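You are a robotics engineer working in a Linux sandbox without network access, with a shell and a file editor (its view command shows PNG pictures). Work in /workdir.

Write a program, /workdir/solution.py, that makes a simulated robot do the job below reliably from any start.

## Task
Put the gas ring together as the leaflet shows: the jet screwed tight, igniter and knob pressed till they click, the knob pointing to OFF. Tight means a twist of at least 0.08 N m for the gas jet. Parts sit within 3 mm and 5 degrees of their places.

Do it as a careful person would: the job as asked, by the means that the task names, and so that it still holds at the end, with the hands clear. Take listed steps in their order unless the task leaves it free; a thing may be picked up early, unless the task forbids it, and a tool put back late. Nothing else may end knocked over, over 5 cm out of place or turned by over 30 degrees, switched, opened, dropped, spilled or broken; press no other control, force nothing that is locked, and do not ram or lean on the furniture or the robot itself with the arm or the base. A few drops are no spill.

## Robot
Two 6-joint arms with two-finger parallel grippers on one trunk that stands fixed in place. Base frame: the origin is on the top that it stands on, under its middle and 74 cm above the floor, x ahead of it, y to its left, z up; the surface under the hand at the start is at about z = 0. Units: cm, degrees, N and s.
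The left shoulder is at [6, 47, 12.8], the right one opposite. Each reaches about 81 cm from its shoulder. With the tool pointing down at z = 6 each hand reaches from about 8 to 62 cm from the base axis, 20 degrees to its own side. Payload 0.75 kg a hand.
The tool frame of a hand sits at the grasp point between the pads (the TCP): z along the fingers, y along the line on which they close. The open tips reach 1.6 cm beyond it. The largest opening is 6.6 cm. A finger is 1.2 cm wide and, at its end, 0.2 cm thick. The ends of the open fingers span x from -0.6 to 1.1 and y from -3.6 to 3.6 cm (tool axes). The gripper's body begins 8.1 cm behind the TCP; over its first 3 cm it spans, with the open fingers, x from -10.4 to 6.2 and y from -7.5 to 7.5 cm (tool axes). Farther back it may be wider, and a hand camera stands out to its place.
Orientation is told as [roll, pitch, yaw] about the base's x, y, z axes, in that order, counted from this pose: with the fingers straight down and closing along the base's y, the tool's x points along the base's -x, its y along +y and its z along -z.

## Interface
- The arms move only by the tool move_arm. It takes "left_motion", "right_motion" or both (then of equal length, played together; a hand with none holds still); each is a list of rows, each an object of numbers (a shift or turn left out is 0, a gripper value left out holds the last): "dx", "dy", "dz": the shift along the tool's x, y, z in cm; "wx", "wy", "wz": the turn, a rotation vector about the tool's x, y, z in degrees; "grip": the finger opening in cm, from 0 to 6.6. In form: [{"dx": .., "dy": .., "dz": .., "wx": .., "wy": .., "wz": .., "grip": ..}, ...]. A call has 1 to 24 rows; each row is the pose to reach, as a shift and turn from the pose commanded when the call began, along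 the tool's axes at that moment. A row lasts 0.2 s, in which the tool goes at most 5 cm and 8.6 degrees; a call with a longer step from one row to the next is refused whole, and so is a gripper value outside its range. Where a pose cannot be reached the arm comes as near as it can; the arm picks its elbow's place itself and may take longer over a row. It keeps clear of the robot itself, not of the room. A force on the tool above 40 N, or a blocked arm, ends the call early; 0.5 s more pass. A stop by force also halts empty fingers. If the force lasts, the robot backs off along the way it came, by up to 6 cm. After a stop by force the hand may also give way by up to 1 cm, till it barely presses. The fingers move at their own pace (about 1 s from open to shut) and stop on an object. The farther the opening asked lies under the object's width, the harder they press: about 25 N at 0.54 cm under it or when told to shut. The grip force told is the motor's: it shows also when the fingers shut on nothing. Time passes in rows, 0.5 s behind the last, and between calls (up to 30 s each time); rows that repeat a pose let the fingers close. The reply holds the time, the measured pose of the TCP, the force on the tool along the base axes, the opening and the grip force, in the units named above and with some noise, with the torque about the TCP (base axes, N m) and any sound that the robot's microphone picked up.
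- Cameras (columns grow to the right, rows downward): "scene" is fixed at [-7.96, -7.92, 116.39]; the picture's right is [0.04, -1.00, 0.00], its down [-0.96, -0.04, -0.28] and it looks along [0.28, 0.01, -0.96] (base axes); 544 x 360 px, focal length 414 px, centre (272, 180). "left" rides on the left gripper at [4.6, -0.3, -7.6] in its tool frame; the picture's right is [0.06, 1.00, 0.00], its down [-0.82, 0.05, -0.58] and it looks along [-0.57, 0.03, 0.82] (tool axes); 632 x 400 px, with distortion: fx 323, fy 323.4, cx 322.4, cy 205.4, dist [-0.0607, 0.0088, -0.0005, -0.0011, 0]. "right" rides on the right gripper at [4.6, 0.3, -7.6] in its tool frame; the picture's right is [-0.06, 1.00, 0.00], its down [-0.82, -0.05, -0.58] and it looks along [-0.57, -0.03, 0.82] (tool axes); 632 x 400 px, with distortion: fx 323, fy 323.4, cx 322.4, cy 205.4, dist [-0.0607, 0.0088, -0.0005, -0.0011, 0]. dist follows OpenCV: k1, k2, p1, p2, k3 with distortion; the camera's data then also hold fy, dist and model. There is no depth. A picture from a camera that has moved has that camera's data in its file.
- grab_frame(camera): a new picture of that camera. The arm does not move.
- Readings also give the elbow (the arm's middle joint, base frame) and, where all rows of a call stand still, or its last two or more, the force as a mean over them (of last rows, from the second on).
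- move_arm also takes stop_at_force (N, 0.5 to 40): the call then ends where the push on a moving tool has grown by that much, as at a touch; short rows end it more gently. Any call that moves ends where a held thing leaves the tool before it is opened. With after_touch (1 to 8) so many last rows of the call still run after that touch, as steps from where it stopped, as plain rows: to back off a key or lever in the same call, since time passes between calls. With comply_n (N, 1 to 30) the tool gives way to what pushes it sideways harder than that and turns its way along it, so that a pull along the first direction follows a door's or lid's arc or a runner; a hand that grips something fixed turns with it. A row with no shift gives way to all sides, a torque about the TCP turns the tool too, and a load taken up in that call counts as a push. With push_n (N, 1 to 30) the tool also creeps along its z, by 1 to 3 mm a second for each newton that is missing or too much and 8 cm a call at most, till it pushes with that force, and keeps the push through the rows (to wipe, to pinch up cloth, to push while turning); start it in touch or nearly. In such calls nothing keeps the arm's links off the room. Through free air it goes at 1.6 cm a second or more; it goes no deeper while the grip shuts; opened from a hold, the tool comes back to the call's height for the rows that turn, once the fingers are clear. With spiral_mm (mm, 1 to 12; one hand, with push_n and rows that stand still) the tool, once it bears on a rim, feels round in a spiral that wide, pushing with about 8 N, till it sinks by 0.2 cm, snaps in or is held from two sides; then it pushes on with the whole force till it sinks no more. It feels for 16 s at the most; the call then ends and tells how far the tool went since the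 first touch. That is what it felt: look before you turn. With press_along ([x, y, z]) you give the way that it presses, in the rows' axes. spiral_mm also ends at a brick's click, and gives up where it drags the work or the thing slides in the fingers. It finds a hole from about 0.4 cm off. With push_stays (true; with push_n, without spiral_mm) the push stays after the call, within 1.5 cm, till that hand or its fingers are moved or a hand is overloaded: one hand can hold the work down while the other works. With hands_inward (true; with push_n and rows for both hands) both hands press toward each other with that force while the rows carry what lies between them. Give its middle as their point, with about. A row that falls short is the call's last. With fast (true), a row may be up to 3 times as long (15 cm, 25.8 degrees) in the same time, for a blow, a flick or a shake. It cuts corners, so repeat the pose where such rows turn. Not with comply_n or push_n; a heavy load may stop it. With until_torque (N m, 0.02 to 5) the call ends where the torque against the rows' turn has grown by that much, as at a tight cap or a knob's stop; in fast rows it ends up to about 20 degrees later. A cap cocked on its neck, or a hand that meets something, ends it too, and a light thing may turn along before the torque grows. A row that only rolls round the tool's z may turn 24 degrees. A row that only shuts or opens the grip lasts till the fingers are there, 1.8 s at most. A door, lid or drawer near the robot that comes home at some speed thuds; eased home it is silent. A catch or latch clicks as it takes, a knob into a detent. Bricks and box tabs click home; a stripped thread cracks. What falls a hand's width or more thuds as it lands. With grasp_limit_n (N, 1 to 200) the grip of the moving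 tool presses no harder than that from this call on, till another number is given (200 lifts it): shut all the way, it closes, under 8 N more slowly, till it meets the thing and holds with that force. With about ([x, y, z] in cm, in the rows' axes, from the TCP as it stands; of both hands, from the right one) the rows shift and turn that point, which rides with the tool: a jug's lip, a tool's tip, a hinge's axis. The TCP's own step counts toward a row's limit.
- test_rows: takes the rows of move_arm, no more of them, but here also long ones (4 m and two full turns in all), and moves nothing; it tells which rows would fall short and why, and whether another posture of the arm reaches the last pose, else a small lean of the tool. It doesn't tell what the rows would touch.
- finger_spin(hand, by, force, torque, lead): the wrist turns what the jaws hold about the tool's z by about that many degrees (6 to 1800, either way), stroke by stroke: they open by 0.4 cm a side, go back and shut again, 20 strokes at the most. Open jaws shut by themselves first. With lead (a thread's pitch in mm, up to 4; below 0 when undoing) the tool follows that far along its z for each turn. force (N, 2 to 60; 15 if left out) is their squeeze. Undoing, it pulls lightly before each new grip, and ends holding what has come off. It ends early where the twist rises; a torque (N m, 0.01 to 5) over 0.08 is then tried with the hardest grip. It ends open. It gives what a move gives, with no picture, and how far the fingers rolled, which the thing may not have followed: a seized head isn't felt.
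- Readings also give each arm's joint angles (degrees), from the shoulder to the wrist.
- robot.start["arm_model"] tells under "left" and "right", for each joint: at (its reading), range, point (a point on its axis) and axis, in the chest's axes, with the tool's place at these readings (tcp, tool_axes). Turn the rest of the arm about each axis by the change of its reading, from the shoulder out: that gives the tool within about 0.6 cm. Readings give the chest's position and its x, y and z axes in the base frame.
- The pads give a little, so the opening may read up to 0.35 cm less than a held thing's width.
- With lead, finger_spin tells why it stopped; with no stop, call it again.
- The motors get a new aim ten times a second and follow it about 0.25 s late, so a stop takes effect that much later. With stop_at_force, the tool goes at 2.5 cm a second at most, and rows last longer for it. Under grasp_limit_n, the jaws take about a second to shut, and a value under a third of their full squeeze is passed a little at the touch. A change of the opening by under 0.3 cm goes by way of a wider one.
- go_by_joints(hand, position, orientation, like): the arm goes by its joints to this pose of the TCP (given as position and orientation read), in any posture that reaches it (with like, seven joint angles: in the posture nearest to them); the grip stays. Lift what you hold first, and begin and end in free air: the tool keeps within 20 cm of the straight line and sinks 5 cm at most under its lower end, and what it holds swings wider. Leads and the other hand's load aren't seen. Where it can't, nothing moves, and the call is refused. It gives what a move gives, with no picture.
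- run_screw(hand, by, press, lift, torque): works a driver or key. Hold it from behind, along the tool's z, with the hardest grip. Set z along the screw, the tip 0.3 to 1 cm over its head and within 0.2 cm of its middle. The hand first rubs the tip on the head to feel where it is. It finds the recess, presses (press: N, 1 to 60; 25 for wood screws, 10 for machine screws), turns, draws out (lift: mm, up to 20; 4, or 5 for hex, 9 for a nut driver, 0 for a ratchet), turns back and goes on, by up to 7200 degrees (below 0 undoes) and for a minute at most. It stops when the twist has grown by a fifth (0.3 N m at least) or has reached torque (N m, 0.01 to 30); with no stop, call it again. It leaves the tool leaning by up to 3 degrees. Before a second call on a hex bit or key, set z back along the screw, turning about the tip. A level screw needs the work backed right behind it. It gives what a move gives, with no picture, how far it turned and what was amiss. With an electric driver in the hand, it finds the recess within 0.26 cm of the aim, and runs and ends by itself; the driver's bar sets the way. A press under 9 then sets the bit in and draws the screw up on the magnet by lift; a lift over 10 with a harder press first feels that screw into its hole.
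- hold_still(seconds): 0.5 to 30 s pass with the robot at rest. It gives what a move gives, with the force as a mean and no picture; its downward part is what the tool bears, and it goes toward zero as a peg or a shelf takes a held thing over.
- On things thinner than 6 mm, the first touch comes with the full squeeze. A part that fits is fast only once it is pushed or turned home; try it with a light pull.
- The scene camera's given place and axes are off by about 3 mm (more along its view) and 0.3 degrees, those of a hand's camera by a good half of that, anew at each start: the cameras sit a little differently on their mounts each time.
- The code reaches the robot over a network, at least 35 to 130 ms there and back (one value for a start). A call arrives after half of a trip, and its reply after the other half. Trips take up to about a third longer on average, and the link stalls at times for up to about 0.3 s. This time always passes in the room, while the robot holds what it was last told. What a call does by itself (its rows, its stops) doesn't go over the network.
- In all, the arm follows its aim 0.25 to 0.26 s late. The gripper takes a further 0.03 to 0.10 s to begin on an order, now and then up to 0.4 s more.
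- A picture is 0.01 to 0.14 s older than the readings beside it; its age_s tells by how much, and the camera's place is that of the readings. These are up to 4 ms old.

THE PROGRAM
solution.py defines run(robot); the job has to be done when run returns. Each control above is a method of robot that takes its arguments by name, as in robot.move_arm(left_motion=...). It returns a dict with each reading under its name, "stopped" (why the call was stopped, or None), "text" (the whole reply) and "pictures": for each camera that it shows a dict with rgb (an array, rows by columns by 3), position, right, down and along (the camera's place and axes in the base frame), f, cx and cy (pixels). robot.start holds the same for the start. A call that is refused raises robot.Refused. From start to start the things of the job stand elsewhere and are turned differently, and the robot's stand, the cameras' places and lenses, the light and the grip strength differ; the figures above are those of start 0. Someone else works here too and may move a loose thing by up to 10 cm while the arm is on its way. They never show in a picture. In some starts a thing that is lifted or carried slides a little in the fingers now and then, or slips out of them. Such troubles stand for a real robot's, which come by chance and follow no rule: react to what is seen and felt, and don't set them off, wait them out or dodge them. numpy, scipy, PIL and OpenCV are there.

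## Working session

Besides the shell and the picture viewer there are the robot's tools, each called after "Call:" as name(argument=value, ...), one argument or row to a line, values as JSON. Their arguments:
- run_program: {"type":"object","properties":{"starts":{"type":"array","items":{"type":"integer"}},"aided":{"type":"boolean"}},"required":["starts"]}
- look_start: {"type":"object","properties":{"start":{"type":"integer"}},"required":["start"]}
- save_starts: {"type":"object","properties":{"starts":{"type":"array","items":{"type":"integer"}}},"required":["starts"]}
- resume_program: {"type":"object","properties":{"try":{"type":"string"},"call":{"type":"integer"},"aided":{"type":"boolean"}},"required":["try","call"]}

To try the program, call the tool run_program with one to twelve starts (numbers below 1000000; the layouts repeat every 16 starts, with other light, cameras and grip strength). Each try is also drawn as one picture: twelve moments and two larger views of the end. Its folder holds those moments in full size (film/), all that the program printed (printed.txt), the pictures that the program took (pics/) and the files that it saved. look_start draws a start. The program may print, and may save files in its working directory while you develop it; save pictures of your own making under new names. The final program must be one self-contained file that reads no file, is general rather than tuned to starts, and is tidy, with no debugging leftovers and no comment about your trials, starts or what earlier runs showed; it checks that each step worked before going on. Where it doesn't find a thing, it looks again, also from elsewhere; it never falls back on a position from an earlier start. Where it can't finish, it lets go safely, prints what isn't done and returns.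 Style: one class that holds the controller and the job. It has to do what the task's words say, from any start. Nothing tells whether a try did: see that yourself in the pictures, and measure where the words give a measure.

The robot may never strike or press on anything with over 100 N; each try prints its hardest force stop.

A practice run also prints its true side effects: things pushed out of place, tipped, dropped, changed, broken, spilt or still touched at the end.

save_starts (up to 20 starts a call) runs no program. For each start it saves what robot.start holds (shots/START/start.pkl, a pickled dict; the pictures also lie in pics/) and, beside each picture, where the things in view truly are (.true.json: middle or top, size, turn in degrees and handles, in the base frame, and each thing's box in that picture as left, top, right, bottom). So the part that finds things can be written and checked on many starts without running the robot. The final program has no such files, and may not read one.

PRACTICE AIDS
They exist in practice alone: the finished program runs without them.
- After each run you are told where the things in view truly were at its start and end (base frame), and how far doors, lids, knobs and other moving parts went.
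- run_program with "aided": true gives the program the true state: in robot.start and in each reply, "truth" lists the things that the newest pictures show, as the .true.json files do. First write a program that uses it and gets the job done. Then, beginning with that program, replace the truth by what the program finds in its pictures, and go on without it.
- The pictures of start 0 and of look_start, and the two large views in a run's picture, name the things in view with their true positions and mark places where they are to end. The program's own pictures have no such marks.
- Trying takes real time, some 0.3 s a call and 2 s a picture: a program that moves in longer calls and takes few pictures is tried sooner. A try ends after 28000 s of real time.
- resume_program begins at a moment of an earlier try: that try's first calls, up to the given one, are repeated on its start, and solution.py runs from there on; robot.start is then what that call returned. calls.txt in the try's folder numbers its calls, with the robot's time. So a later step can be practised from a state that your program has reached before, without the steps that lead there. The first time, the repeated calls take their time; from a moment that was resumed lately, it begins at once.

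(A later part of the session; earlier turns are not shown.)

```bash
cd /workdir && cat src/e_ctrl.py src/f_plan.py
```

```text
class Trouble(Exception):
    """A step did not work out."""


class GasRingFitter:
    """Drives both arms and puts the gas ring together."""

    def __init__(self, robot):
        self.robot = robot
        self.reply = robot.start
        self.offsets = {hand: np.zeros(6) for hand in HANDS}
        self.mount = dict(CAMERA_MOUNT)
        self.command = {hand: self.read_pose(hand) for hand in HANDS}
        self.command_known = dict.fromkeys(HANDS, False)
        self.pushed = {hand: np.zeros(6) for hand in HANDS}
        self.masks = {}
        self.lenses = {}
        self.heard = ""
        self.busy = None
        self.chance = np.random.default_rng(0)
        self.base = None
        self.base_lost = False
        self.wall = shoulder("left")[1] + 11
        self.boards = []
        self.places = {}
        self.load = dict.fromkeys(HANDS)
        self.fitted = []
        self.handled = set()
        self.clicked = set()
        self.tried = []
        self.searches = 0
        self.trouble = ""

    # ------------------------------------------------------------ readings

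    def read_pose(self, hand):
        return pose(self.reply[hand + "_position"], tool_axes(self.reply[hand + "_orientation"]))

    def motor_angles(self, hand, read=None):
        q = joints_for(hand, self.read_pose(hand) if read is None else read)
        return np.delete(self.reply[hand + "_joint angles"], 2) if q is None else q

    def joints(self, hand):
        """The true joint angles: the motors' readings and their calibrated offsets."""
        return self.motor_angles(hand) + self.offsets[hand]

    def tool(self, hand):
        return forward(hand, self.joints(hand))

    def width(self, hand):
        return float(self.reply[hand + "_width"])

    def force(self, hand):
        return np.array(self.reply[hand + "_contact_force"], float)

    def laden(self, hand):
        return self.load[hand] is not None and self.load[hand].name == SUPPORT

    def band(self, hand, q):
        return friction_band(hand, q, self.laden(hand))

    def note(self, reply):
        self.reply = reply
        self.heard += " ".join(line for line in reply["text"].lower().splitlines() if "heard" in line)
        for hand, load in self.load.items():
            if load and ("left the tool" in reply["text"] or self.width(hand) < 0.45 * load.hold.width):
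                self.load[hand], self.places[load.name] = None, self.dropped(load.name, self.tool(hand) @ load.in_tool)
                self.lose_command(hand)
                raise Trouble("the %s slipped out of the fingers" % load.name)
        return reply

    # ------------------------------------------------------------ moving

    def play(self, hand, commands, grip=None, **options):
        """Sends commanded poses as rows. True if the arm went through all of them."""
        start, rows = self.command[hand], []
        for T in commands:
            local = inverse(start) @ T
            rows.append(dict(zip(("dx", "dy", "dz", "wx", "wy", "wz"), map(float, np.r_[local[:3, 3], rotation_vector(local)]))))
            if grip is not None:
                rows[-1]["grip"] = float(grip)
        reply = self.note(self.robot.move_arm(**{hand + "_motion": rows}, **options))
        through = not reply["stopped"] and "out of reach" not in reply["text"]
        if through and not {"push_n", "comply_n"} & set(options):
            self.command[hand] = commands[-1]
        else:
            self.lose_command(hand)
        return through

    def lose_command(self, hand):
        self.command[hand] = self.read_pose(hand)
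        self.command_known[hand] = False
        self.pushed[hand] = np.zeros(6)

    def relax(self, hand):
        """Sets the command to where it just bears the arm, so that the hand stays where it is and presses on nothing."""
        q = self.motor_angles(hand)
        T = forward(hand, q - self.band(hand, q)[0])
        self.pushed[hand] = np.zeros(6)
        if self.command_known[hand] and np.linalg.norm(difference(T, self.command[hand]) / (4, 4, 4, 7, 7, 7)) < 1 and self.play(hand, [T]):
            return
        angles = Rotation.from_matrix(T[:3, :3] @ TOOL_DOWN).as_euler("xyz", degrees=True)
        self.note(self.robot.go_by_joints(hand=hand, position=T[:3, 3].tolist(), orientation=angles.tolist(),
                                          like=list(self.reply[hand + "_joint angles"])))
        self.command[hand], self.command_known[hand] = T, True

    def lead_for(self, hand, q, way):
        """How far each joint trails its command while it moves that way."""
        sag, half = self.band(hand, q)
        return sag - 0.85 * way * half

    def follow(self, hand, path, grip=None, step=3.5, **options):
        """Runs through true joint angles, with the commands led so that sag and friction cancel."""
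        here = self.motor_angles(hand)
        commanded = joints_for(hand, self.command[hand])
        trail = np.zeros(6) if commanded is None else here - commanded
        aims, previous, way = [], here, self.pushed[hand].copy()
        sag = self.band(hand, here)[0]
        for q in path:
            q = q - self.offsets[hand]
            reach = difference(forward(hand, q), forward(hand, previous))
            count = int(np.ceil(max(np.linalg.norm(reach[:3]) / step, np.abs(q - previous).max() / 7.5,
                                    np.linalg.norm(reach[3:]) / 7.5, 1e-6)))
            moves = np.abs(q - previous) > 0.03
            again = moves & (np.sign(q - previous) == way)
            way = np.where(moves, np.sign(q - previous), way)
            for between in np.linspace(previous, q, count + 1)[1:]:
                now = self.band(hand, between)[0]
                trail, sag = trail + now - sag, now
                lead = self.lead_for(hand, between, way)
                loaded = again & (way * (trail - lead) < 0) & (np.abs(q - here).max() < 2)
                trail = np.where(moves & ~loaded, lead, trail)
                aims.append(forward(hand, between - trail))
            previous = q
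        commands = [self.command[hand]]
        for aim in aims:
            gap = difference(aim, commands[-1])
            count = int(np.ceil(max(np.linalg.norm(gap[:3]) / 4.8, np.linalg.norm(gap[3:]) / 8.3, 1e-6)))
            commands += [nudged(commands[-1], gap * (i + 1) / count) for i in range(count)]
        for first in range(1, len(commands), 24):
            if not self.play(hand, commands[first:first + 24], grip, **options):
                return False
        self.pushed[hand] = way
        return True

    def line(self, hand, goal, start=None, spacing=1.0):
        """Joint angles along the straight line to a tool pose, or None where the arm cannot follow it."""
        start = self.tool(hand) if start is None else start
        gap = difference(goal, start)
        count = int(np.ceil(max(np.linalg.norm(gap[:3]) / spacing, np.linalg.norm(gap[3:]) / 5, 1e-6)))
        path = [joints_for(hand, nudged(start, gap * (i + 1) / count)) for i in range(count)]
        return None if any(q is None for q in path) else path

    def glide(self, hand, goal, spacing=1.0, **options):
        path = self.line(hand, goal, spacing=spacing)
        if path is None:
            raise Trouble("the %s arm does not reach" % hand)
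        return self.follow(hand, path, **options)

    def creep(self, hand, step):
        """A small step of some joints. A joint that turns back may fall short, but does not overshoot."""
        q, commanded = self.motor_angles(hand), joints_for(hand, self.command[hand])
        if commanded is None:
            raise Trouble("the %s arm is at the end of its reach" % hand)
        way = np.sign(step) * (np.abs(step) > 0.02)
        sag, half = self.band(hand, q)
        onward, afresh = commanded + step * np.abs(way), q + step - sag + 0.65 * way * half
        self.pushed[hand] = np.where(way == 0, self.pushed[hand], way)
        aim = np.where(way * (afresh - onward) > 0, afresh, onward)
        count = int(np.ceil(max(np.abs(aim - commanded).max() / 1.5, 1)))
        return self.play(hand, [forward(hand, between) for between in np.linspace(commanded, aim, count + 1)[1:]])

    def steer(self, hand, goal, point, within=0.03, slack=0.15, tries=8):
        """Brings a point of the tool to where it lies with the tool at goal, within slack in height.
        The wrist has least friction, so it makes the sideways corrections. The shoulder alone sets the height,
        but the elbow lifts a heavy part."""
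        for _ in range(tries):
            q = self.joints(hand)
            miss = difference(goal @ pose(point), forward(hand, q) @ pose(point))
            if np.linalg.norm(miss[:2]) < within and abs(miss[2]) < slack and abs(miss[5]) < 0.4:
                return True
            lifter = 2 if self.laden(hand) and miss[2] > 0 else 1
            joints, axes = ([lifter, 3, 4, 5], [0, 1, 2, 5]) if abs(miss[2]) > 0.7 * slack else ([3, 4, 5], [0, 1, 5])
            step = np.zeros(6)
            step[joints] = np.linalg.lstsq(jacobian(hand, q, point)[np.ix_(axes, joints)], miss[axes], rcond=1e-2)[0]
            if not self.creep(hand, step):
                raise Trouble("the %s hand met something" % hand)
        return np.linalg.norm(apply(goal, point)[:2] - apply(self.tool(hand), point)[:2]) < 3 * within

    def push(self, hand, depth, step=0.3, **options):
        """Moves the command straight down (up, if depth is below zero)."""
        count = int(np.ceil(abs(depth) / step))
        return self.play(hand, [shifted(self.command[hand], -depth * (i + 1) / count * EZ) for i in range(count)], **options)

    def roll(self, hand, degrees, step, **options):
        """Turns the last joint alone; above zero, it turns a screw in."""
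        count = int(np.ceil(max(abs(degrees) / step, 1)))
        return self.play(hand, [self.command[hand] @ turned(EZ, degrees * (i + 1) / count) for i in range(count)], **options)

    def set_grip(self, hand, opening, **options):
        self.play(hand, [self.command[hand]], opening, **options)
        return self.width(hand)

    # ------------------------------------------------------------ looking

    def grab(self, camera):
        return make_view(self.robot.grab_frame(camera=camera)["pictures"][camera])

    def look(self, hand):
        """A picture of that hand's camera, at its calibrated place, with the fingers masked."""
        view = self.grab(hand)
        view.hand, view.width, view.postures = hand, self.width(hand), {each: self.joints(each) for each in HANDS}
        view.angles = self.motor_angles(hand, view.T @ inverse(CAMERA_MOUNT[hand]))
        return self.place_view(view)

    def place_view(self, view):
        view.tool = forward(view.hand, view.angles + self.offsets[view.hand])
        view.T = view.tool @ self.mount[view.hand]
        key = (view.hand, round(view.width, 1))
        if key not in self.masks:
            height, width = view.free.shape
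            rays = camera_rays(view, np.mgrid[0:height:2, 0:width:2][::-1].reshape(2, -1).T + 0.5)
            mount = self.mount[view.hand]
            clear = cast(finger_solids(key[1], True), mount[:3, 3], rays @ mount[:3, :3].T)[1] < 0
            clear = cv2.resize(clear.reshape((height + 1) // 2, -1).astype(np.float32), (width, height), interpolation=cv2.INTER_NEAREST)
            self.masks[key] = cv2.erode(clear, np.ones((3, 3), np.uint8))
        view.free, view.slopes = self.masks[key], {}
        view.grey = np.array(tones(4 * view.rgb[view.free < 0.5].mean(0)))
        if view.width > WIDE - 0.2:
            inner = cv2.erode(view.free, np.ones((31, 31), np.uint8), borderValue=0)
            self.lenses[view.hand] = Record(lens=view.lens, dist=view.dist, free=inner)
        return view

    # ------------------------------------------------------------ calibration

    def calibrate_mount(self, hand, views):
        """Where the camera sits on the hand, from the edges of the fingers."""
        sights = [(Record(**{**vars(view), "free": np.ones_like(view.free)}), finger_solids(view.width),
                   lambda x: inverse(nudged(CAMERA_MOUNT[hand], x)), ()) for view in views]
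        step, _, _ = fit_edges(sights, np.zeros(6), lambda x: x / [0.12, 0.12, 0.12, 0.17, 0.17, 0.17], (20, 12, 6, 3, 2), 5)
        self.mount[hand] = nudged(CAMERA_MOUNT[hand], step)
        self.masks = {}

    def see_base(self, view):
        """The base's pose in the camera, with its covariance, or None."""
        seen = max((search_shift(view, BASE, turned(EZ, roll) @ inverse(view.T) @ self.base, 60, 4, (), 10) for roll in (-6, -3, 0, 3, 6)),
                   key=lambda found: found[0])[1]
        step, covariance, (match,) = fit_edges([(view, BASE, lambda x: pose(x[:3], rotation(x[3:])) @ seen, ())],
                                               np.zeros(6), lambda x: x / (1, 1, 1, 3, 3, 3), (12, 8, 5, 3, 2, 2))
        if match.share < 0.6 or match.count < 60:
            return None
        return Record(hand=view.hand, angles=view.angles, seen=pose(step[:3], rotation(step[3:])) @ seen, covariance=covariance)

    def solve_offsets(self, sightings):
        """The joint offsets of both arms and the base's place that explain all sightings of the base best."""
        slack = np.diag(np.square([0.04, 0.04, 0.04, 0.12, 0.12, 0.12]))
        scales = [np.linalg.inv(np.linalg.cholesky(s.covariance + slack)) for s in sightings]
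        start = np.r_[np.zeros(12), self.base[:2, 3], heading(self.base[:2, 0])]
        spread = np.r_[np.tile([1.0, 0.5, 1.0, 2.5, 2.0, 3.5], 2), 1.0, 1.0, 1.0]

        def misses(x):
            out = [(x - start) / spread]
            for s, scale in zip(sightings, scales):
                camera = forward(s.hand, s.angles + (x[:6] if s.hand == "left" else x[6:12])) @ self.mount[s.hand]
                off = inverse(camera) @ on_table(x[12:]) @ inverse(s.seen)
                out.append(scale @ np.r_[off[:3, 3], rotation_vector(off)])
            return np.concatenate(out)

        x = least_squares(misses, start, loss="soft_l1", f_scale=2.0).x
        self.offsets, self.base = {"left": x[:6], "right": x[6:12]}, on_table(x[12:])

    # ------------------------------------------------------------ planning

    def furniture(self):
        """What stands on the table for good: the robot's own posts, the base, and the leaflet behind it."""
        posts = [(MAST + PEDESTALS, np.eye(4))]
        return posts if self.base is None else posts + [(LEAFLET, self.base @ LEAFLET_ON_BASE), (BASE, self.base)]

    def parts(self, without=None):
        return [(PARTS[name].solids, T) for name, T in self.places.items() if name != without]

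    def surfaces(self, without=None):
        """What a part can lie on."""
        boards = [(BOARD + HOLDER if T[1, 3] > self.base[1, 3] else BOARD, T) for T in self.boards]
        return [(TABLE, np.eye(4))] + ([] if self.base is None else [(BASE, self.base)]) + boards + self.parts(without)

    def ground(self, name, point):
        return relief(self.surfaces(name), point, 1.45 * PARTS[name].radius + 2)

    def dropped(self, name, T):
        """The pose of the part if it falls from T and stands upright."""
        point = apply(T, PARTS[name].middle)
        return resting(name, rotation(heading(T[:2, 0]) * EZ), point, self.ground(name, point))

    def obstacles(self, without=None):
        return self.surfaces(without) + [(WALL, pose((0, self.wall, 0)))] + self.furniture()[:2]

    def carried(self, hand, width=None):
        """Spheres for the fingers and for what they hold."""
        spheres, load = finger_spheres(self.width(hand) if width is None else width), self.load[hand]
        return np.vstack([spheres, moved(load.in_tool, PARTS[load.name].spheres)]) if load else spheres

    def gap(self, hand, postures, carried, obstacles, mind_other_arm=False):
        spheres = np.vstack([arm_spheres(hand, q, carried) for q in postures])
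        least = clearance(spheres, obstacles)
        if mind_other_arm:
            other = OTHER[hand]
            theirs = arm_spheres(other, self.joints(other), finger_spheres(self.width(other))[::6])
            least = min(least, (cdist(spheres[:, :3], theirs[:, :3]) - spheres[:, 3:] - theirs[:, 3]).min() - 1.5)
        return least

    def route(self, hand, goal, width=None):
        """Joint angles to pass on the way to the posture goal, or None. Where it can, the way leads above all loose parts."""
        start, carried, obstacles = self.joints(hand), self.carried(hand, width), self.obstacles()
        ends = [self.gap(hand, [q], carried, obstacles, True) for q in (start, goal)]

        def lowest(q):
            spheres = arm_spheres(hand, q, carried)
            return (spheres[:, 2] - spheres[:, 3]).min()

        def free(a, b, floor, margin):
            count = int(np.abs((b - a) * (1.1, 1.1, 0.8, 0.4, 0.4, 0.2)).max() / 1.2) + 2
            wanted = min([margin] + [end - 0.15 for end, q in zip(ends, (start, goal)) if q is a or q is b])
            postures = np.linspace(a, b, count)
            return (all(lowest(q) > floor for q in postures[::3])
                    and all(self.gap(hand, postures[first::4], carried, obstacles, True) > wanted for first in (2, 0, 1, 3) if first < count))

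        def raised(q, height, inward=0.0):
            T = forward(hand, q)
            outward = unit((T[:3, 3] - shoulder(hand)) * (1, 1, 0))
            for lean in range(0, 41, 5):
                turn = (lean if q[2] < 90 else -lean) * np.cross(outward, EZ)
                lifted = joints_for(hand, nudged(T, np.r_[height * EZ - inward * outward, turn]))
                if joint_strain(lifted) < max(2, joint_strain(q)):
                    return lifted
            return q

        def options():
            yield []
            lifts = [max(CRUISE - lowest(q), 0) for q in (start, goal)]
            for more in ((0, 0), (3, 3), (7, 3), (3, 7), (7, 7), (12, 12)):
                first, last = (raised(q, lift + extra) for q, lift, extra in zip((start, goal), lifts, more))
                yield [first, last]
                yield [first, raised((first + last) / 2, 2, 8), last]
                yield [first, raised((first + last) / 2, 0, -7), last]
            chance = np.random.default_rng(1)
            for _ in range(80):
                first, last = (raised(q, chance.uniform(1, 12), chance.uniform(-2, 6)) for q in (start, goal))
                between = [first + (last - first) * share + chance.normal(0, (6, 0, 0, 0, 8, 25))
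                           for share in np.sort(chance.uniform(0.1, 0.9, chance.integers(1, 3)))]
                yield [first, *(raised(q, chance.uniform(0, 10), chance.uniform(-6, 18)) for q in between), last]

        for floor, margin in ((CRUISE - 1.2, 1.2), (CRUISE - 1.2, 0.6), (-np.inf, 1.2), (-np.inf, 0.4)):
            for via in options():
                stops = [start, *via, goal]
                floors = [-np.inf, *[floor] * (len(via) - 1), -np.inf] if via else [floor]
                if all(joint_strain(q) < np.inf for q in via) and all(free(*leg, margin) for leg in zip(stops, stops[1:], floors)):
                    return stops[1:]
        return None

    def travel(self, hand, goal, grip=None):
        """Takes the tool through free air to the pose goal."""
        q, self.busy = joints_for(hand, goal), hand
        self.park(OTHER[hand])
        if not self.command_known[hand]:
            self.relax(hand)
        path = None if q is None else self.route(hand, q, grip)
        if path is None:
            raise Trouble("no free way for the %s arm" % hand)
        if not self.follow(hand, path, grip):
            raise Trouble("the %s arm was stopped on its way" % hand)

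    def park(self, hand, place=PARKED):
        """Takes the arm aside. True if it had to move."""
        goal = pose(np.multiply(place, (1, SIDE[hand], 1)), TOOL_DOWN)
        if np.linalg.norm(self.tool(hand)[:3, 3] - goal[:3, 3]) < 3:
            return False
        if not self.command_known[hand]:
            self.relax(hand)
        path = self.route(hand, joints_for(hand, goal))
        return path is not None and self.follow(hand, path)

    def stroke_cost(self, hand, T, rise, width, obstacles):
        """What it costs to come down by rise to the tool pose T with that opening; infinite where that cannot be done."""
        postures = [joints_for(hand, shifted(T, share * rise)) for share in (0, 0.3, 1)]
        strain = max(joint_strain(q) for q in postures)
        if strain == np.inf:
            return strain
        body = min(self.gap(hand, postures, np.zeros((0, 4)), obstacles), *(own_room(hand, q - self.offsets[hand], width) for q in postures))
        if body < 0.25:
            return np.inf
        fingers = clearance(np.vstack([moved(shifted(T, share * rise), finger_spheres(width)) for share in (0, 0.15, 0.3, 0.6)]), obstacles)
        return strain + 1.2 * ramp(0.8 - fingers, 0, 0.8) ** 2 + 2 * ramp(1.2 - body, 0, 1) ** 2 if fingers > -0.1 else np.inf

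    @staticmethod
    def way_up(T):
        """The steepest way along which open fingers at T slide off what lies between them."""
        return unit(EZ - T[2, 1] * T[:3, 1])

    def plan_move(self, name, start, goals, holds=None, limit=14.0, first=False):
        """The best (or the first) hand, grasp and goal to take a part from the pose start to one of the poses goals, or None."""
        part, obstacles, options = PARTS[name], self.obstacles(name), []
        upright_goal = tilt_of(goals[0]) < 5
        for number, grip in enumerate(holds or part.holds):
            tools = start @ grip.tools
            for index in np.flatnonzero((tools[:, 2, 2] < -0.45) & (np.abs(tools[:, 2, 1]) < 0.45)):
                T, (yaw, tilt) = tools[index], grip.angles[index]
                for hand in HANDS:
                    cost = grip.cost + (max(np.degrees(np.arccos(min(-T[2, 2], 1))), abs(tilt) * upright_goal) / 25) ** 2 + 8 * T[2, 1] ** 2
                    cost += sum(1.5 for other, way in self.tried if other == hand and abs(way @ T[:3, 1]) > 0.85)
                    if cost < limit and np.linalg.norm(T[:3, 3] - shoulder(hand)) < 80:
                        options.append(Record(cost=cost, strain=joint_strain(joints_for(hand, T)), hand=hand, hold=grip, tilt=tilt,
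                                              tool=grip.tools[index], kind=(hand, number, tilt, 0 if part.round else yaw)))
        best, endings = None, {}
        for option in sorted(options, key=lambda option: option.cost + option.strain):
            if option.cost + option.strain >= limit or first and best:
                break
            if endings.get(option.kind, True):
                T = start @ option.tool
                option.cost += self.stroke_cost(option.hand, T, HOVER * self.way_up(T), option.hold.opening, obstacles)
                if option.cost < limit and option.kind not in endings:
                    endings[option.kind] = self.plan_ending(option.hand, name, option.tool, option.hold, goals)
                ending = endings.get(option.kind)
                if ending and option.cost + ending.cost < limit:
                    best, limit = option, option.cost + ending.cost
                    best.cost, best.goal = limit, ending.goal
        return best

    def plan_ending(self, hand, name, tool, grip, goals):
        """The best goal and turn to set down a part that is held with the tool at that pose in its frame, or None."""
        part, obstacles, best = PARTS[name], self.obstacles(name), None
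        options = [(goal, goal @ turned(EZ, turn)) for goal in goals for turn in part.turns]
        options = [(joint_strain(joints_for(hand, T @ tool)), goal, T) for goal, T in options
                   if (T @ tool)[2, 2] < -0.3 and abs((T @ tool)[2, 1]) < 0.3]
        for strain, goal, T in sorted(options, key=lambda option: option[0]):
            if strain >= (best.cost if best else np.inf):
                break
            cost = self.stroke_cost(hand, T @ tool, (part.entry + 2.5) * EZ, min(grip.width + 1.0, WIDE), obstacles)
            if cost < (best.cost if best else np.inf):
                best = Record(cost=cost, goal=goal, pose=T)
        return best

    def spare_places(self, name):
        """Level, free spots for a part on the base's deck and on the table, the nearest to the knob's spindle first."""
        part, others = PARTS[name], self.parts(name) + self.furniture()[:2]
        points = [apply(self.base, (-12.2, y, 0)) for y in (4.7, -4.7) if part.radius < 3.5]
        points += sorted(self.table_cells()[::3], key=lambda point: np.linalg.norm(point - apply(self.base, (SPINDLE_X, 0, 0))))
        ring = part.skin[:, :2] * (1 + 0.5 / part.radius) @ np.eye(2, 3)
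        for point in points:
            heights = relief(self.surfaces(name), point, 1.45 * part.radius + 1)(point + ring)
            T = pose((point[0], point[1], heights.max()), self.base[:3, :3])
            if np.ptp(heights) < 0.6 * (heights.min() > 5) + 0.1 and clearance(moved(T, part.spheres), others) > 1.4:
                yield shifted(T, -np.ptp(heights) * EZ)

    def plan_detour(self, name, start, seat):
        """A move to a spare place from which the part can go on. A part that cannot be set upright at once is set down
        askew, so that it tips upright, or else on its side, turned another way."""
        part, spots = PARTS[name], list(itertools.islice(self.spare_places(name), 40))
        spots = [spot for n, spot in enumerate(spots) if all(np.linalg.norm(spot[:3, 3] - other[:3, 3]) > 5 for other in spots[:n:2])]
        holds = part.holds + DETOUR_HOLDS.get(name, [])
        for tilt in DETOURS.get(name, (0,)) if tilt_of(start) > 45 else (0,):
            best, turns = None, [turned(EZ, turn) @ turned(EY, tilt) for turn in (range(0, 360, 30) if tilt or not part.round else (0,))]
            for spot in spots[:8]:
                goals = [spot @ shifted(T, -apply(T, part.skin)[:, 2].min() * EZ - apply(T, part.middle) * (1, 1, 0)) for T in turns]
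                if tilt > 45 or not part.round:
                    goals = [goal for goal in goals if self.plan_move(name, goal, [seat], limit=7.5 if tilt else 4.5, first=True)]
                elif not self.plan_move(name, spot, [seat], limit=4.5, first=True):
                    continue
                best = goals and self.plan_move(name, start, goals, holds, best.cost - 0.5 if best else 9.0) or best
                if best and best.cost < 4:
                    break
            if best:
                return best
        return None
```

```bash
cd /workdir && cat src/c_models.py src/g_see.py
```

```text
# ---------------------------------------------------------------- shapes of the hand and of the parts (cm)

CAMERA_MOUNT = {"left": pose((4.67, -0.27, -7.62), rotation((-28.12, -26.45, 83.61))),
                "right": pose((4.65, 0.27, -7.60), rotation((-26.90, -28.55, 90.18)))}


def finger_solids(width, knuckles=False):
    solids = []
    for side in (1, -1):
        c = np.array([(0.85, -0.01, 1.6), (-0.146, -0.01, 1.6), (0.85, 0.15, 1.6), (-0.146, 0.15, 1.6),
                      (-3.106, 0.82, -6.5), (1.946, 2.684, -4.0), (-3.1, 2.7, -6.5), (1.9, 0.6, -4.0)])
        c = (c + (0, width / 2, 0)) * (1, side, 1)
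        solids.append(block("black", c, [c[[0, 1]], c[[0, 2]], (c[1], (c[1] + 3 * c[4]) / 4), (c[2], (2 * c[2] + 3 * c[5]) / 5)]))
        if knuckles:
            corners = [(x, side * (width / 2 + y), z) for x, z, inner in ((2.5, -4.3, 0.4), (3.3, -5.4, 0.4), (3.3, -7.5, 0.6),
                                                                           (-3.1, -6.4, 0.81), (-3.1, -7.5, 0.9), (1.5, -3.6, 0.55))
                       for y in (inner, 4.2)]
            solids.append(block("black", corners, []))
    return solids


# The base's frame: on the table under the middle of the well, x away from the knob.
DECK, WELL_FLOOR, STUB_TOP, SOCKET_TOP, SPINDLE_TOP = 6.0, 4.57, 6.28, 5.36, 7.5
SOCKET_X, SPINDLE_X, FOOT = -3.69, -12.5, 8.2
BASE_OUTLINE = rectangle(-15.5, 10.5, -11.5, 11.5)


def base_solids():
    def arc(x, y, start):
        return [(x + 1.12 * np.cos(a), y + 1.12 * np.sin(a)) for a in np.radians(start + np.arange(0, 91, 30))]

    back, front = arc(9.29, -10.33, 270) + arc(9.29, 10.33, 0), arc(-14.36, 10.33, 90) + arc(-14.36, -10.33, 180)
    mark = rectangle(-10.41, -9.86, -0.12, 0.12)
    decks = (back + [(7.2, 11.45), (7.2, -11.45)], front + [(-7.2, 11.45), (-7.2, -11.45)],
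             rectangle(-7.2, 7.2, 7.2, 11.45), rectangle(-7.2, 7.2, -11.45, -7.2))
    return [
        block("white", upright(back + front, 0, WELL_FLOOR), loop(back + front, DECK)),
        lathe("white", [(7.09, WELL_FLOOR), (10.2, WELL_FLOOR), (10.2, DECK), (7.08, DECK)], rims=[0, 3], outlined=False),
        *(block("white", upright(deck, WELL_FLOOR, DECK), []) for deck in decks),
        lathe("steel", [(0, WELL_FLOOR), (1.09, WELL_FLOOR), (1.09, 5.47), (0, 5.47)]),
        lathe("brass", [(0, 5.47), (0.37, 5.47), (0.37, 6.2), (0.29, STUB_TOP), (0, STUB_TOP)]),
        lathe("brass", [(0.38, WELL_FLOOR), (0.585, WELL_FLOOR), (0.585, SOCKET_TOP), (0.38, SOCKET_TOP)], (SOCKET_X, 0), [0, 1, 2]),
        lathe("brass", [(0, DECK), (0.81, DECK), (0.81, 6.06), (0.295, 6.06), (0.295, 7.44), (0.175, 7.56), (0, 7.56)],
              (SPINDLE_X, 0), [1, 2, 4, 5]),
        block("red", upright(mark, DECK, DECK + 0.002), loop(mark, DECK + 0.002)),
        *(lathe("black", [(0.626, DECK), (0.993, DECK), (0.993, 6.5), (0.626, 6.5)], (x, y))
          for x in (FOOT, -FOOT) for y in (FOOT, -FOOT))]


BASE = base_solids()


def support_solids():
    fin = [(8.57, 1.92), (8.57, 3.8), (8.0, 4.48), (3.8, 4.48), (3.8, 4.0), (6.2, 1.92)]
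    solids = []
    for T in (turned(EZ, quarter) for quarter in (0, 90, 180, 270)):
        solids += [prism("black", rectangle(7.8, 8.58, -8.58, 8.58), 1.76, 2.53, T),
                   prism("black", fin, -0.28, 0.28, T @ turned(EX, 90)),
                   lathe("black", [(0, 0), (0.52, 0), (0.52, 1.76), (0, 1.76)], apply(T, (FOOT, FOOT, 0))[:2], [1])]
    return solids


def spot(colour, radius, z, at=(0, 0)):
    return lathe(colour, [(0, z), (radius, z), (radius, z + 0.002), (0, z + 0.002)], at, [2])


JET_BARREL = 1.22
POINTER = rectangle(0.3, 1.66, -0.137, 0.137)
SHAPES = {
    "gas jet": [lathe("brass", [(0, 0), (0.83, 0), (0.83, JET_BARREL), (0.62, JET_BARREL), (0.3, 1.66), (0, 1.66)], rims=[1, 2, 4]),
                lathe("black", [(0, -0.002), (0.42, -0.002), (0.42, 0), (0, 0)], rims=[1])],
    "drip bowl": [lathe("black", [(1.7, 0), (5.85, 0), (6.9, 1.5), (7.59, 1.5), (7.59, 1.63), (6.74, 1.63), (5.71, 0.13),
                                  (1.9, 0.13), (1.9, 1.6), (1.7, 1.6)], rims=[3, 4, 5, 6, 8]),
                  spot("hole", 0.8, 0.13, (SOCKET_X, 0))],
    "igniter": [lathe("white", [(0, 0.7), (0.5, 0.7), (0.5, 2.75), (0.4, 2.85), (0, 2.85)], rims=[1, 2]),
                lathe("steel", [(0, 0), (0.31, 0), (0.31, 0.7), (0, 0.7)], rims=[1]),
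                lathe("steel", [(0, 2.85), (0.105, 2.85), (0.105, 3.36), (0, 3.36)], rims=[2])],
    "burner body": [lathe("steel", [(1.16, 0), (1.6, 0), (1.6, 2.21), (3.0, 2.21), (3.0, 2.79), (2.3, 2.79), (2.3, 3.2),
                                    (2.02, 3.38), (2.02, 2.79), (1.16, 2.79)])],
    "flame crown": [lathe("brass", [(2.425, 0), (3.0, 0), (3.0, 1.22), (2.425, 1.22)])],
    "burner cover": [lathe("black", [(0, 0), (2.3, 0), (2.3, 0.65), (2.985, 0.65), (2.985, 1.17), (2.7, 1.4), (0, 1.4)], rims=[1, 3, 4])],
    "pan support": support_solids(),
    "control knob": [lathe("black", [(0, 0), (1.885, 0), (1.885, 0.46), (1.76, 0.66), (0, 0.66)], rims=[1, 2]),
                     lathe("black", [(0, 0.66), (0.7, 0.66), (0.7, 1.55), (0, 1.55)], rims=[], outlined=False),
                     prism("black", rectangle(-1.73, 1.73, -0.445, 0.445), 0.66, 2.3),
                     block("white", upright(POINTER, 2.3, 2.302), loop(POINTER, 2.302))]}


def hold(point, width, opening, yaws=range(0, 360, 15), tilts=range(-70, 71, 5), pad=(0.35, 1.05), cost=0.0):
    """A way to grip a part: the point of it between the pads, its width there, how far the fingers open, the tool's turns
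    and tilts on the part, and the tool's x and z at that point. tools are the tool's poses in the part's frame."""
    angles, pad = list(itertools.product(yaws, tilts)), np.array([pad[0], 0, pad[1]])
    tools = np.array([pose(point, rotation(yaw * EZ) @ rotation(tilt * EY) @ TOOL_DOWN) @ pose(-pad) for yaw, tilt in angles])
    return Record(point=point, width=width, opening=opening, angles=angles, tools=tools, pad=pad, cost=cost)


ANY_TURN, ANY_TILT = range(0, 360, 15), range(-175, 181, 5)
SPINNING = hold((0, 0, 0.8), 1.66, 3.4, tilts=(0,), pad=(0, 1.05))
# In the leaflet's order. seat: the part's place in the base's frame; turns: the turns about its axis that it may have there;
# entry: how far above its seat the part first meets something; home: how far above its rest it surely has gone in.
PARTS = {
    "gas jet": Record(seat=(0, 0, 5.62), turns=ANY_TURN, entry=0.7, home=0.15,
                      holds=[SPINNING, hold((0, 0, 0.8), 1.66, 3.4, tilts=ANY_TILT, cost=0.7),
                             hold((0, 0, 0.7), 1.66, 3.4, tilts=ANY_TILT, pad=(0.35, 1.25), cost=1.2)]),
    "drip bowl": Record(seat=(0, 0, WELL_FLOOR), turns=(0,), entry=1.45, home=0.5, holds=[hold((0, 0, 1.15), 4.0, 5.6)]),
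    "igniter": Record(seat=(SOCKET_X, 0, SOCKET_TOP - 0.7), turns=ANY_TURN, entry=0.7, home=0.25,
                      holds=[hold((0, 0, 2.2), 1.0, 2.8), hold((0, 0, 2.1), 1.0, 2.8, pad=(0.35, 1.42), cost=0.5)]),
    "burner body": Record(seat=(0, 0, WELL_FLOOR), turns=ANY_TURN, entry=1.6, home=0.6, holds=[hold((0, 0, 2.7), 6.0, 6.6)]),
    "flame crown": Record(seat=(0, 0, 7.43), turns=ANY_TURN, entry=0.6, home=0.33, holds=[hold((0, 0, 0.9), 6.0, 6.6)]),
    "burner cover": Record(seat=(0, 0, 8.05), turns=ANY_TURN, entry=0.65, home=0.4, holds=[hold((0, 0, 1.1), 5.97, 6.6)]),
    "pan support": Record(seat=(0, 0, DECK + 0.12), turns=(0, 90, 180, 270), entry=0.4, home=0.2,
                          holds=[hold(apply(turned(EZ, a), (6.2, 0, 3.55)), 4.77, 6.2, (a + 90, a + 270), range(-15, 16, 5))
                                 for a in (0, 90, 180, 270)]),
    "control knob": Record(seat=(SPINDLE_X, 0, 6.2), turns=(0,), entry=1.35, home=0.25,
                           holds=[hold((0, 0, 1.4), 1.4, 3.2, (0, 180), range(-30, 31, 5)),
                                  hold((0, 0, 1.55), 1.4, 3.2, (0, 180), (-50, -45, -40, -35, 35, 40, 45, 50), cost=1.0)])}


def skin(solids, spacing):
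    """Points all over the solids of revolution, and along the edges of the blocks."""
    def along(a, b):
        return np.linspace(a, b, int(np.linalg.norm(b - a) / spacing) + 2)

    points = []
    for solid in solids:
        if solid.faces is not None:
            points += [along(a, b) for a, b in solid.lines]
            continue
        for r, z in np.vstack([along(a, b)[1:] for a, b in zip(solid.profile, np.roll(solid.profile, -1, 0))]):
            points.append(solid.at + circle(r, z, int(2 * np.pi * r / spacing) + 1))
    return np.vstack(points)


JET, BOWL, IGNITER, BODY, CROWN, COVER, SUPPORT, KNOB = PARTS
for _name, _part in PARTS.items():
    _part.solids = SHAPES[_name]
    _part.height = max(solid.high[2] for solid in _part.solids)
    _part.radius = max(solid.high[0] for solid in _part.solids)
    _part.middle = _part.height / 2 * EZ
    _part.round = len(_part.turns) > 4
    _part.skin = skin(_part.solids, 0.08 + 0.04 * _part.radius)
    _part.spheres = np.insert(skin(_part.solids, 0.5 + 0.2 * _part.radius), 3, 0.1, axis=1)

# The tilts at which each part can rest.
RESTS = {"gas jet": (0, 90, 143, 180), "drip bowl": (0,), "igniter": (0, 90), "burner body": (0, 57, 180), "flame crown": (0,),
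         "burner cover": (0,), "pan support": (0,), "control knob": (0,)}
# The tilts at which a fallen part may be set down on its way back to upright, the best first.
DETOURS = {JET: (0, 20, 90), IGNITER: (0, 90), BODY: (0, 57)}
# Further grips that serve only to take a part to a better place.
DETOUR_HOLDS = {IGNITER: [hold((0, 0, 1.8), 1.0, 2.8, tilts=range(-125, 126, 5), pad=(0.35, 1.25))],
                KNOB: [hold((0, 0, 1.6), 3.46, 5.2, (90, 270), range(-30, 31, 5), cost=2.0)]}
# How far above its seat a part rests before it is screwed or pressed home.
LOOSE = {JET: 0.38, IGNITER: 0.1, KNOB: 0.1}
CLICKING = (IGNITER, KNOB)
# The wrist's stroke and the length of the jet's thread in degrees, and the twist (N m) that a tight jet withstands.
STROKE, THREAD, TIGHT = 288, 1080, 0.09
# The part that guides another into its seat.
GUIDES = {BODY: BOWL, CROWN: BODY, COVER: CROWN}
# What tells how a part is turned: pairs of points on its mark and beside it.
MARKS = {BOWL: (circle(0.62, 0.13) + (SOCKET_X, 0, 0), circle(0.98, 0.13) + (SOCKET_X, 0, 0)),
         KNOB: ([(x, 0, 2.3) for x in (0.6, 0.9, 1.2, 1.5)], [(-x, 0, 2.3) for x in (0.6, 0.9, 1.2, 1.5)])}

    # ------------------------------------------------------------ measuring

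    def hiders(self, view, without=None):
        """What may stand between this camera and the thing named without."""
        back = inverse(view.T)
        things = [(PARTS[name].solids, back @ T) for name, T in self.places.items() if name != without]
        things += [] if without is None else [(BASE, back @ self.base)]
        things = [(solids, T) for solids, T in things if T[2, 3] > 0 and np.hypot(*T[:2, 3]) < 1.5 * T[2, 3] + 15]
        things += [(BOARD, back @ T) for T in self.boards if without in (JET, IGNITER, KNOB)]
        load = self.load.get(view.hand)
        if load and load.name != without:
            things.append((PARTS[load.name].solids, inverse(self.mount[view.hand]) @ load.in_tool))
        return things

    def refine(self, name, T, views, spread, reaches=(8, 5, 3, 2, 2), axes=np.eye(3), pivot=None):
        """Fits a part's pose to pictures. spread: how far it may be off along and about axes.
        The pose holds for the last picture; the others may be out by the calibration's error."""
        part = PARTS[name]
        middle = pose(part.middle if pivot is None else pivot)
        start, back = T @ middle, inverse(middle)

        def place(x):
            return nudged(start, np.r_[axes @ x[:3], axes @ x[3:6]]) @ back

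        def in_view(number):
            camera, slack = inverse(views[number].T), slice(6 + 3 * number, 9 + 3 * number)
            return lambda x: camera @ shifted(place(x), x[slack] if number < len(views) - 1 else 0)

        spread = np.r_[spread, np.full(3 * len(views) - 3, 0.15)]
        guess = np.concatenate([np.zeros(6), *(difference(self.slid_to_fit(name, T, view, 0.45)[1], T)[:3] for view in views[:-1])])
        sights = [(view, part.solids, in_view(n), self.hiders(view, name)) for n, view in enumerate(views)]
        x, covariance, matches = fit_edges(sights, guess, lambda x: x / spread, reaches, 4.0 if part.radius > 5 else 2.5)
        return Record(T=place(x), step=x[:6], error=np.sqrt(np.diag(covariance))[:6], matches=matches, share=matches[-1].share,
                      quality=float(np.mean([match.quality for match in matches])))

    def slid_to_fit(self, name, T, view, distance):
        """The pose, up to that far from T at the same height, where the part's outline fits the picture best."""
        part, seen = PARTS[name], inverse(view.T) @ T
        radius = distance * view.lens[0, 0] / np.linalg.norm(seen[:3, 3])
        score, found = search_shift(view, part.solids, seen, radius, max(2, round(radius / 20)), self.hiders(view, name), 4.0 + part.radius / 2)
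        middle = apply(T, part.middle)
        pixel = to_pixels(view, apply(found, [part.middle]))
        return score, shifted(T, on_level(view, pixel, middle[2])[0] - middle)

    def measure_load(self, hand, view):
        """Where the held part sits between the fingers. It can slide in them, and pitch about the line between their tips."""
        load, best = self.load[hand], Record(merit=0.0)
        tips, down = np.array([load.hold.pad[0], 0, 1.3]), unit(-view.tool[2, :3] * (1, 0, 1))
        axis, middle = load.in_tool[:3, 2], PARTS[load.name].middle
        level = wrap(heading(-down[[2, 0]]) - heading(axis[[2, 0]]))
        changes = [(0, 0, 0), *[(level, 0, 0)] * (3 < abs(level) < 25), (0, 0.35, 0), (0, 0.7, 0), (-8, 0, 0), (8, 0, 0),
                   *((0, drop, aside) for drop in (0, 0.5) for aside in (-0.45, 0.45)), (-16, 0, 0), (16, 0, 0), (0, -0.4, 0)]
        for number, (pitch, drop, aside) in enumerate(changes):
            start = pose(tips + drop * down + aside * np.cross(EY, down)) @ turned(EY, pitch) @ pose(-tips) @ load.in_tool
            fit = self.refine(load.name, view.tool @ start, [view], (0.2, 0.08, 0.15, 1.2, 2.5, 2), (10, 7, 5, 3, 2, 2),
                              view.tool[:3, :3], apply(inverse(start), tips))
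            slide = np.linalg.norm(apply(inverse(view.tool) @ fit.T, middle) - apply(load.in_tool, middle))
            doubt = 0.1 if abs(pitch) > 3 and pitch != level else 0.03 if number else 0
            fit.merit = fit.quality - 0.15 * slide - doubt - (0.08 if number and load.name == COVER else 0)
            best = max(best, fit, key=lambda fit: fit.merit)
            if best.merit > 0.48:
                break
        if best.merit < 0.2:
            raise Trouble("the %s does not show between the fingers" % load.name)
        load.in_tool = inverse(view.tool) @ best.T
        return best

    def measure_base(self, view):
        """The base's pose as this picture shows it, or None. The base's known place follows, with the parts on it."""
        camera, hiders = inverse(view.T), self.hiders(view)
        for radius in (0, 30, 70):
            start = self.base
            if radius:
                found = search_shift(view, BASE, camera @ start, radius, radius / 15, hiders, 10)[1]
                middle = apply(start, (0, 0, DECK))
                start = shifted(start, on_level(view, to_pixels(view, apply(found, [(0, 0, DECK)])), DECK)[0] - middle)
            x, _, (match,) = fit_edges([(view, BASE, lambda x: camera @ nudged(start, x), hiders)], np.zeros(6),
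                                       lambda x: x / (0.3, 0.3, 0.15, 0.3, 0.3, 0.6 + radius / 20), (10, 6, 4, 2, 2))
            if match.share > (0.55 if radius else 0.5) and match.count > (30 if radius else 12):
                seen = nudged(start, x)
                self.move_base(on_table((*apply(seen, (0, 0, DECK))[:2], heading(seen[:2, 0]))))
                self.base_lost = False
                return seen
        self.base_lost = True
        return None

    def measure_boards(self, view, point):
        """Fits the edges of the boards that lie near point."""
        camera = inverse(view.T)
        for number, T in enumerate(self.boards):
            if np.all(np.abs(apply(inverse(T), point)[:2]) < BOARD_HALF + 6):
                x, _, (match,) = fit_edges([(view, BOARD, lambda x: camera @ T @ on_table(x), ())], np.zeros(3),
                                           lambda x: x / (0.3, 0.3, 0.7), (20, 12, 6, 3), 8.0)
                if match.count > 8:
                    self.boards[number] = T @ on_table(x)

    def move_base(self, T):
        for name, place in self.places.items():
            if self.over_base(place):
                self.places[name] = T @ inverse(self.base) @ place
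        self.base = T

    def over_base(self, T):
        x, y, z = apply(inverse(self.base), T[:3, 3])
        return z > 3.5 and cv2.pointPolygonTest(np.array(BASE_OUTLINE, np.float32), (float(x), float(y)), False) > 0

    def inspect(self, name, views):
        """Measures how a part lies on the base, against the base in the same picture."""
        on_base = inverse(self.base) @ self.places[name]
        seen = self.measure_base(views[-1])
        if seen is None:
            raise Trouble("the base does not show")
        starts = [seen @ on_base, self.slid_to_fit(name, seen @ on_base, views[-1], 0.7)[1]]
        if name in MARKS:
            starts.append(starts[-1] @ turned(EZ, marked_turns(name, starts[-1], views[-1])[0]))
        fits = [self.refine(name, T, views, (0.25, 0.25, 0.25, 3, 3, 5)) for T in starts]
        fit = max(fits, key=lambda fit: fit.quality)
        if fit.quality < (0.33 if name == COVER else 0.4):
            raise Trouble("the %s does not show where it was put" % name)
        self.places[name] = self.base @ inverse(seen) @ fit.T
        return True
```

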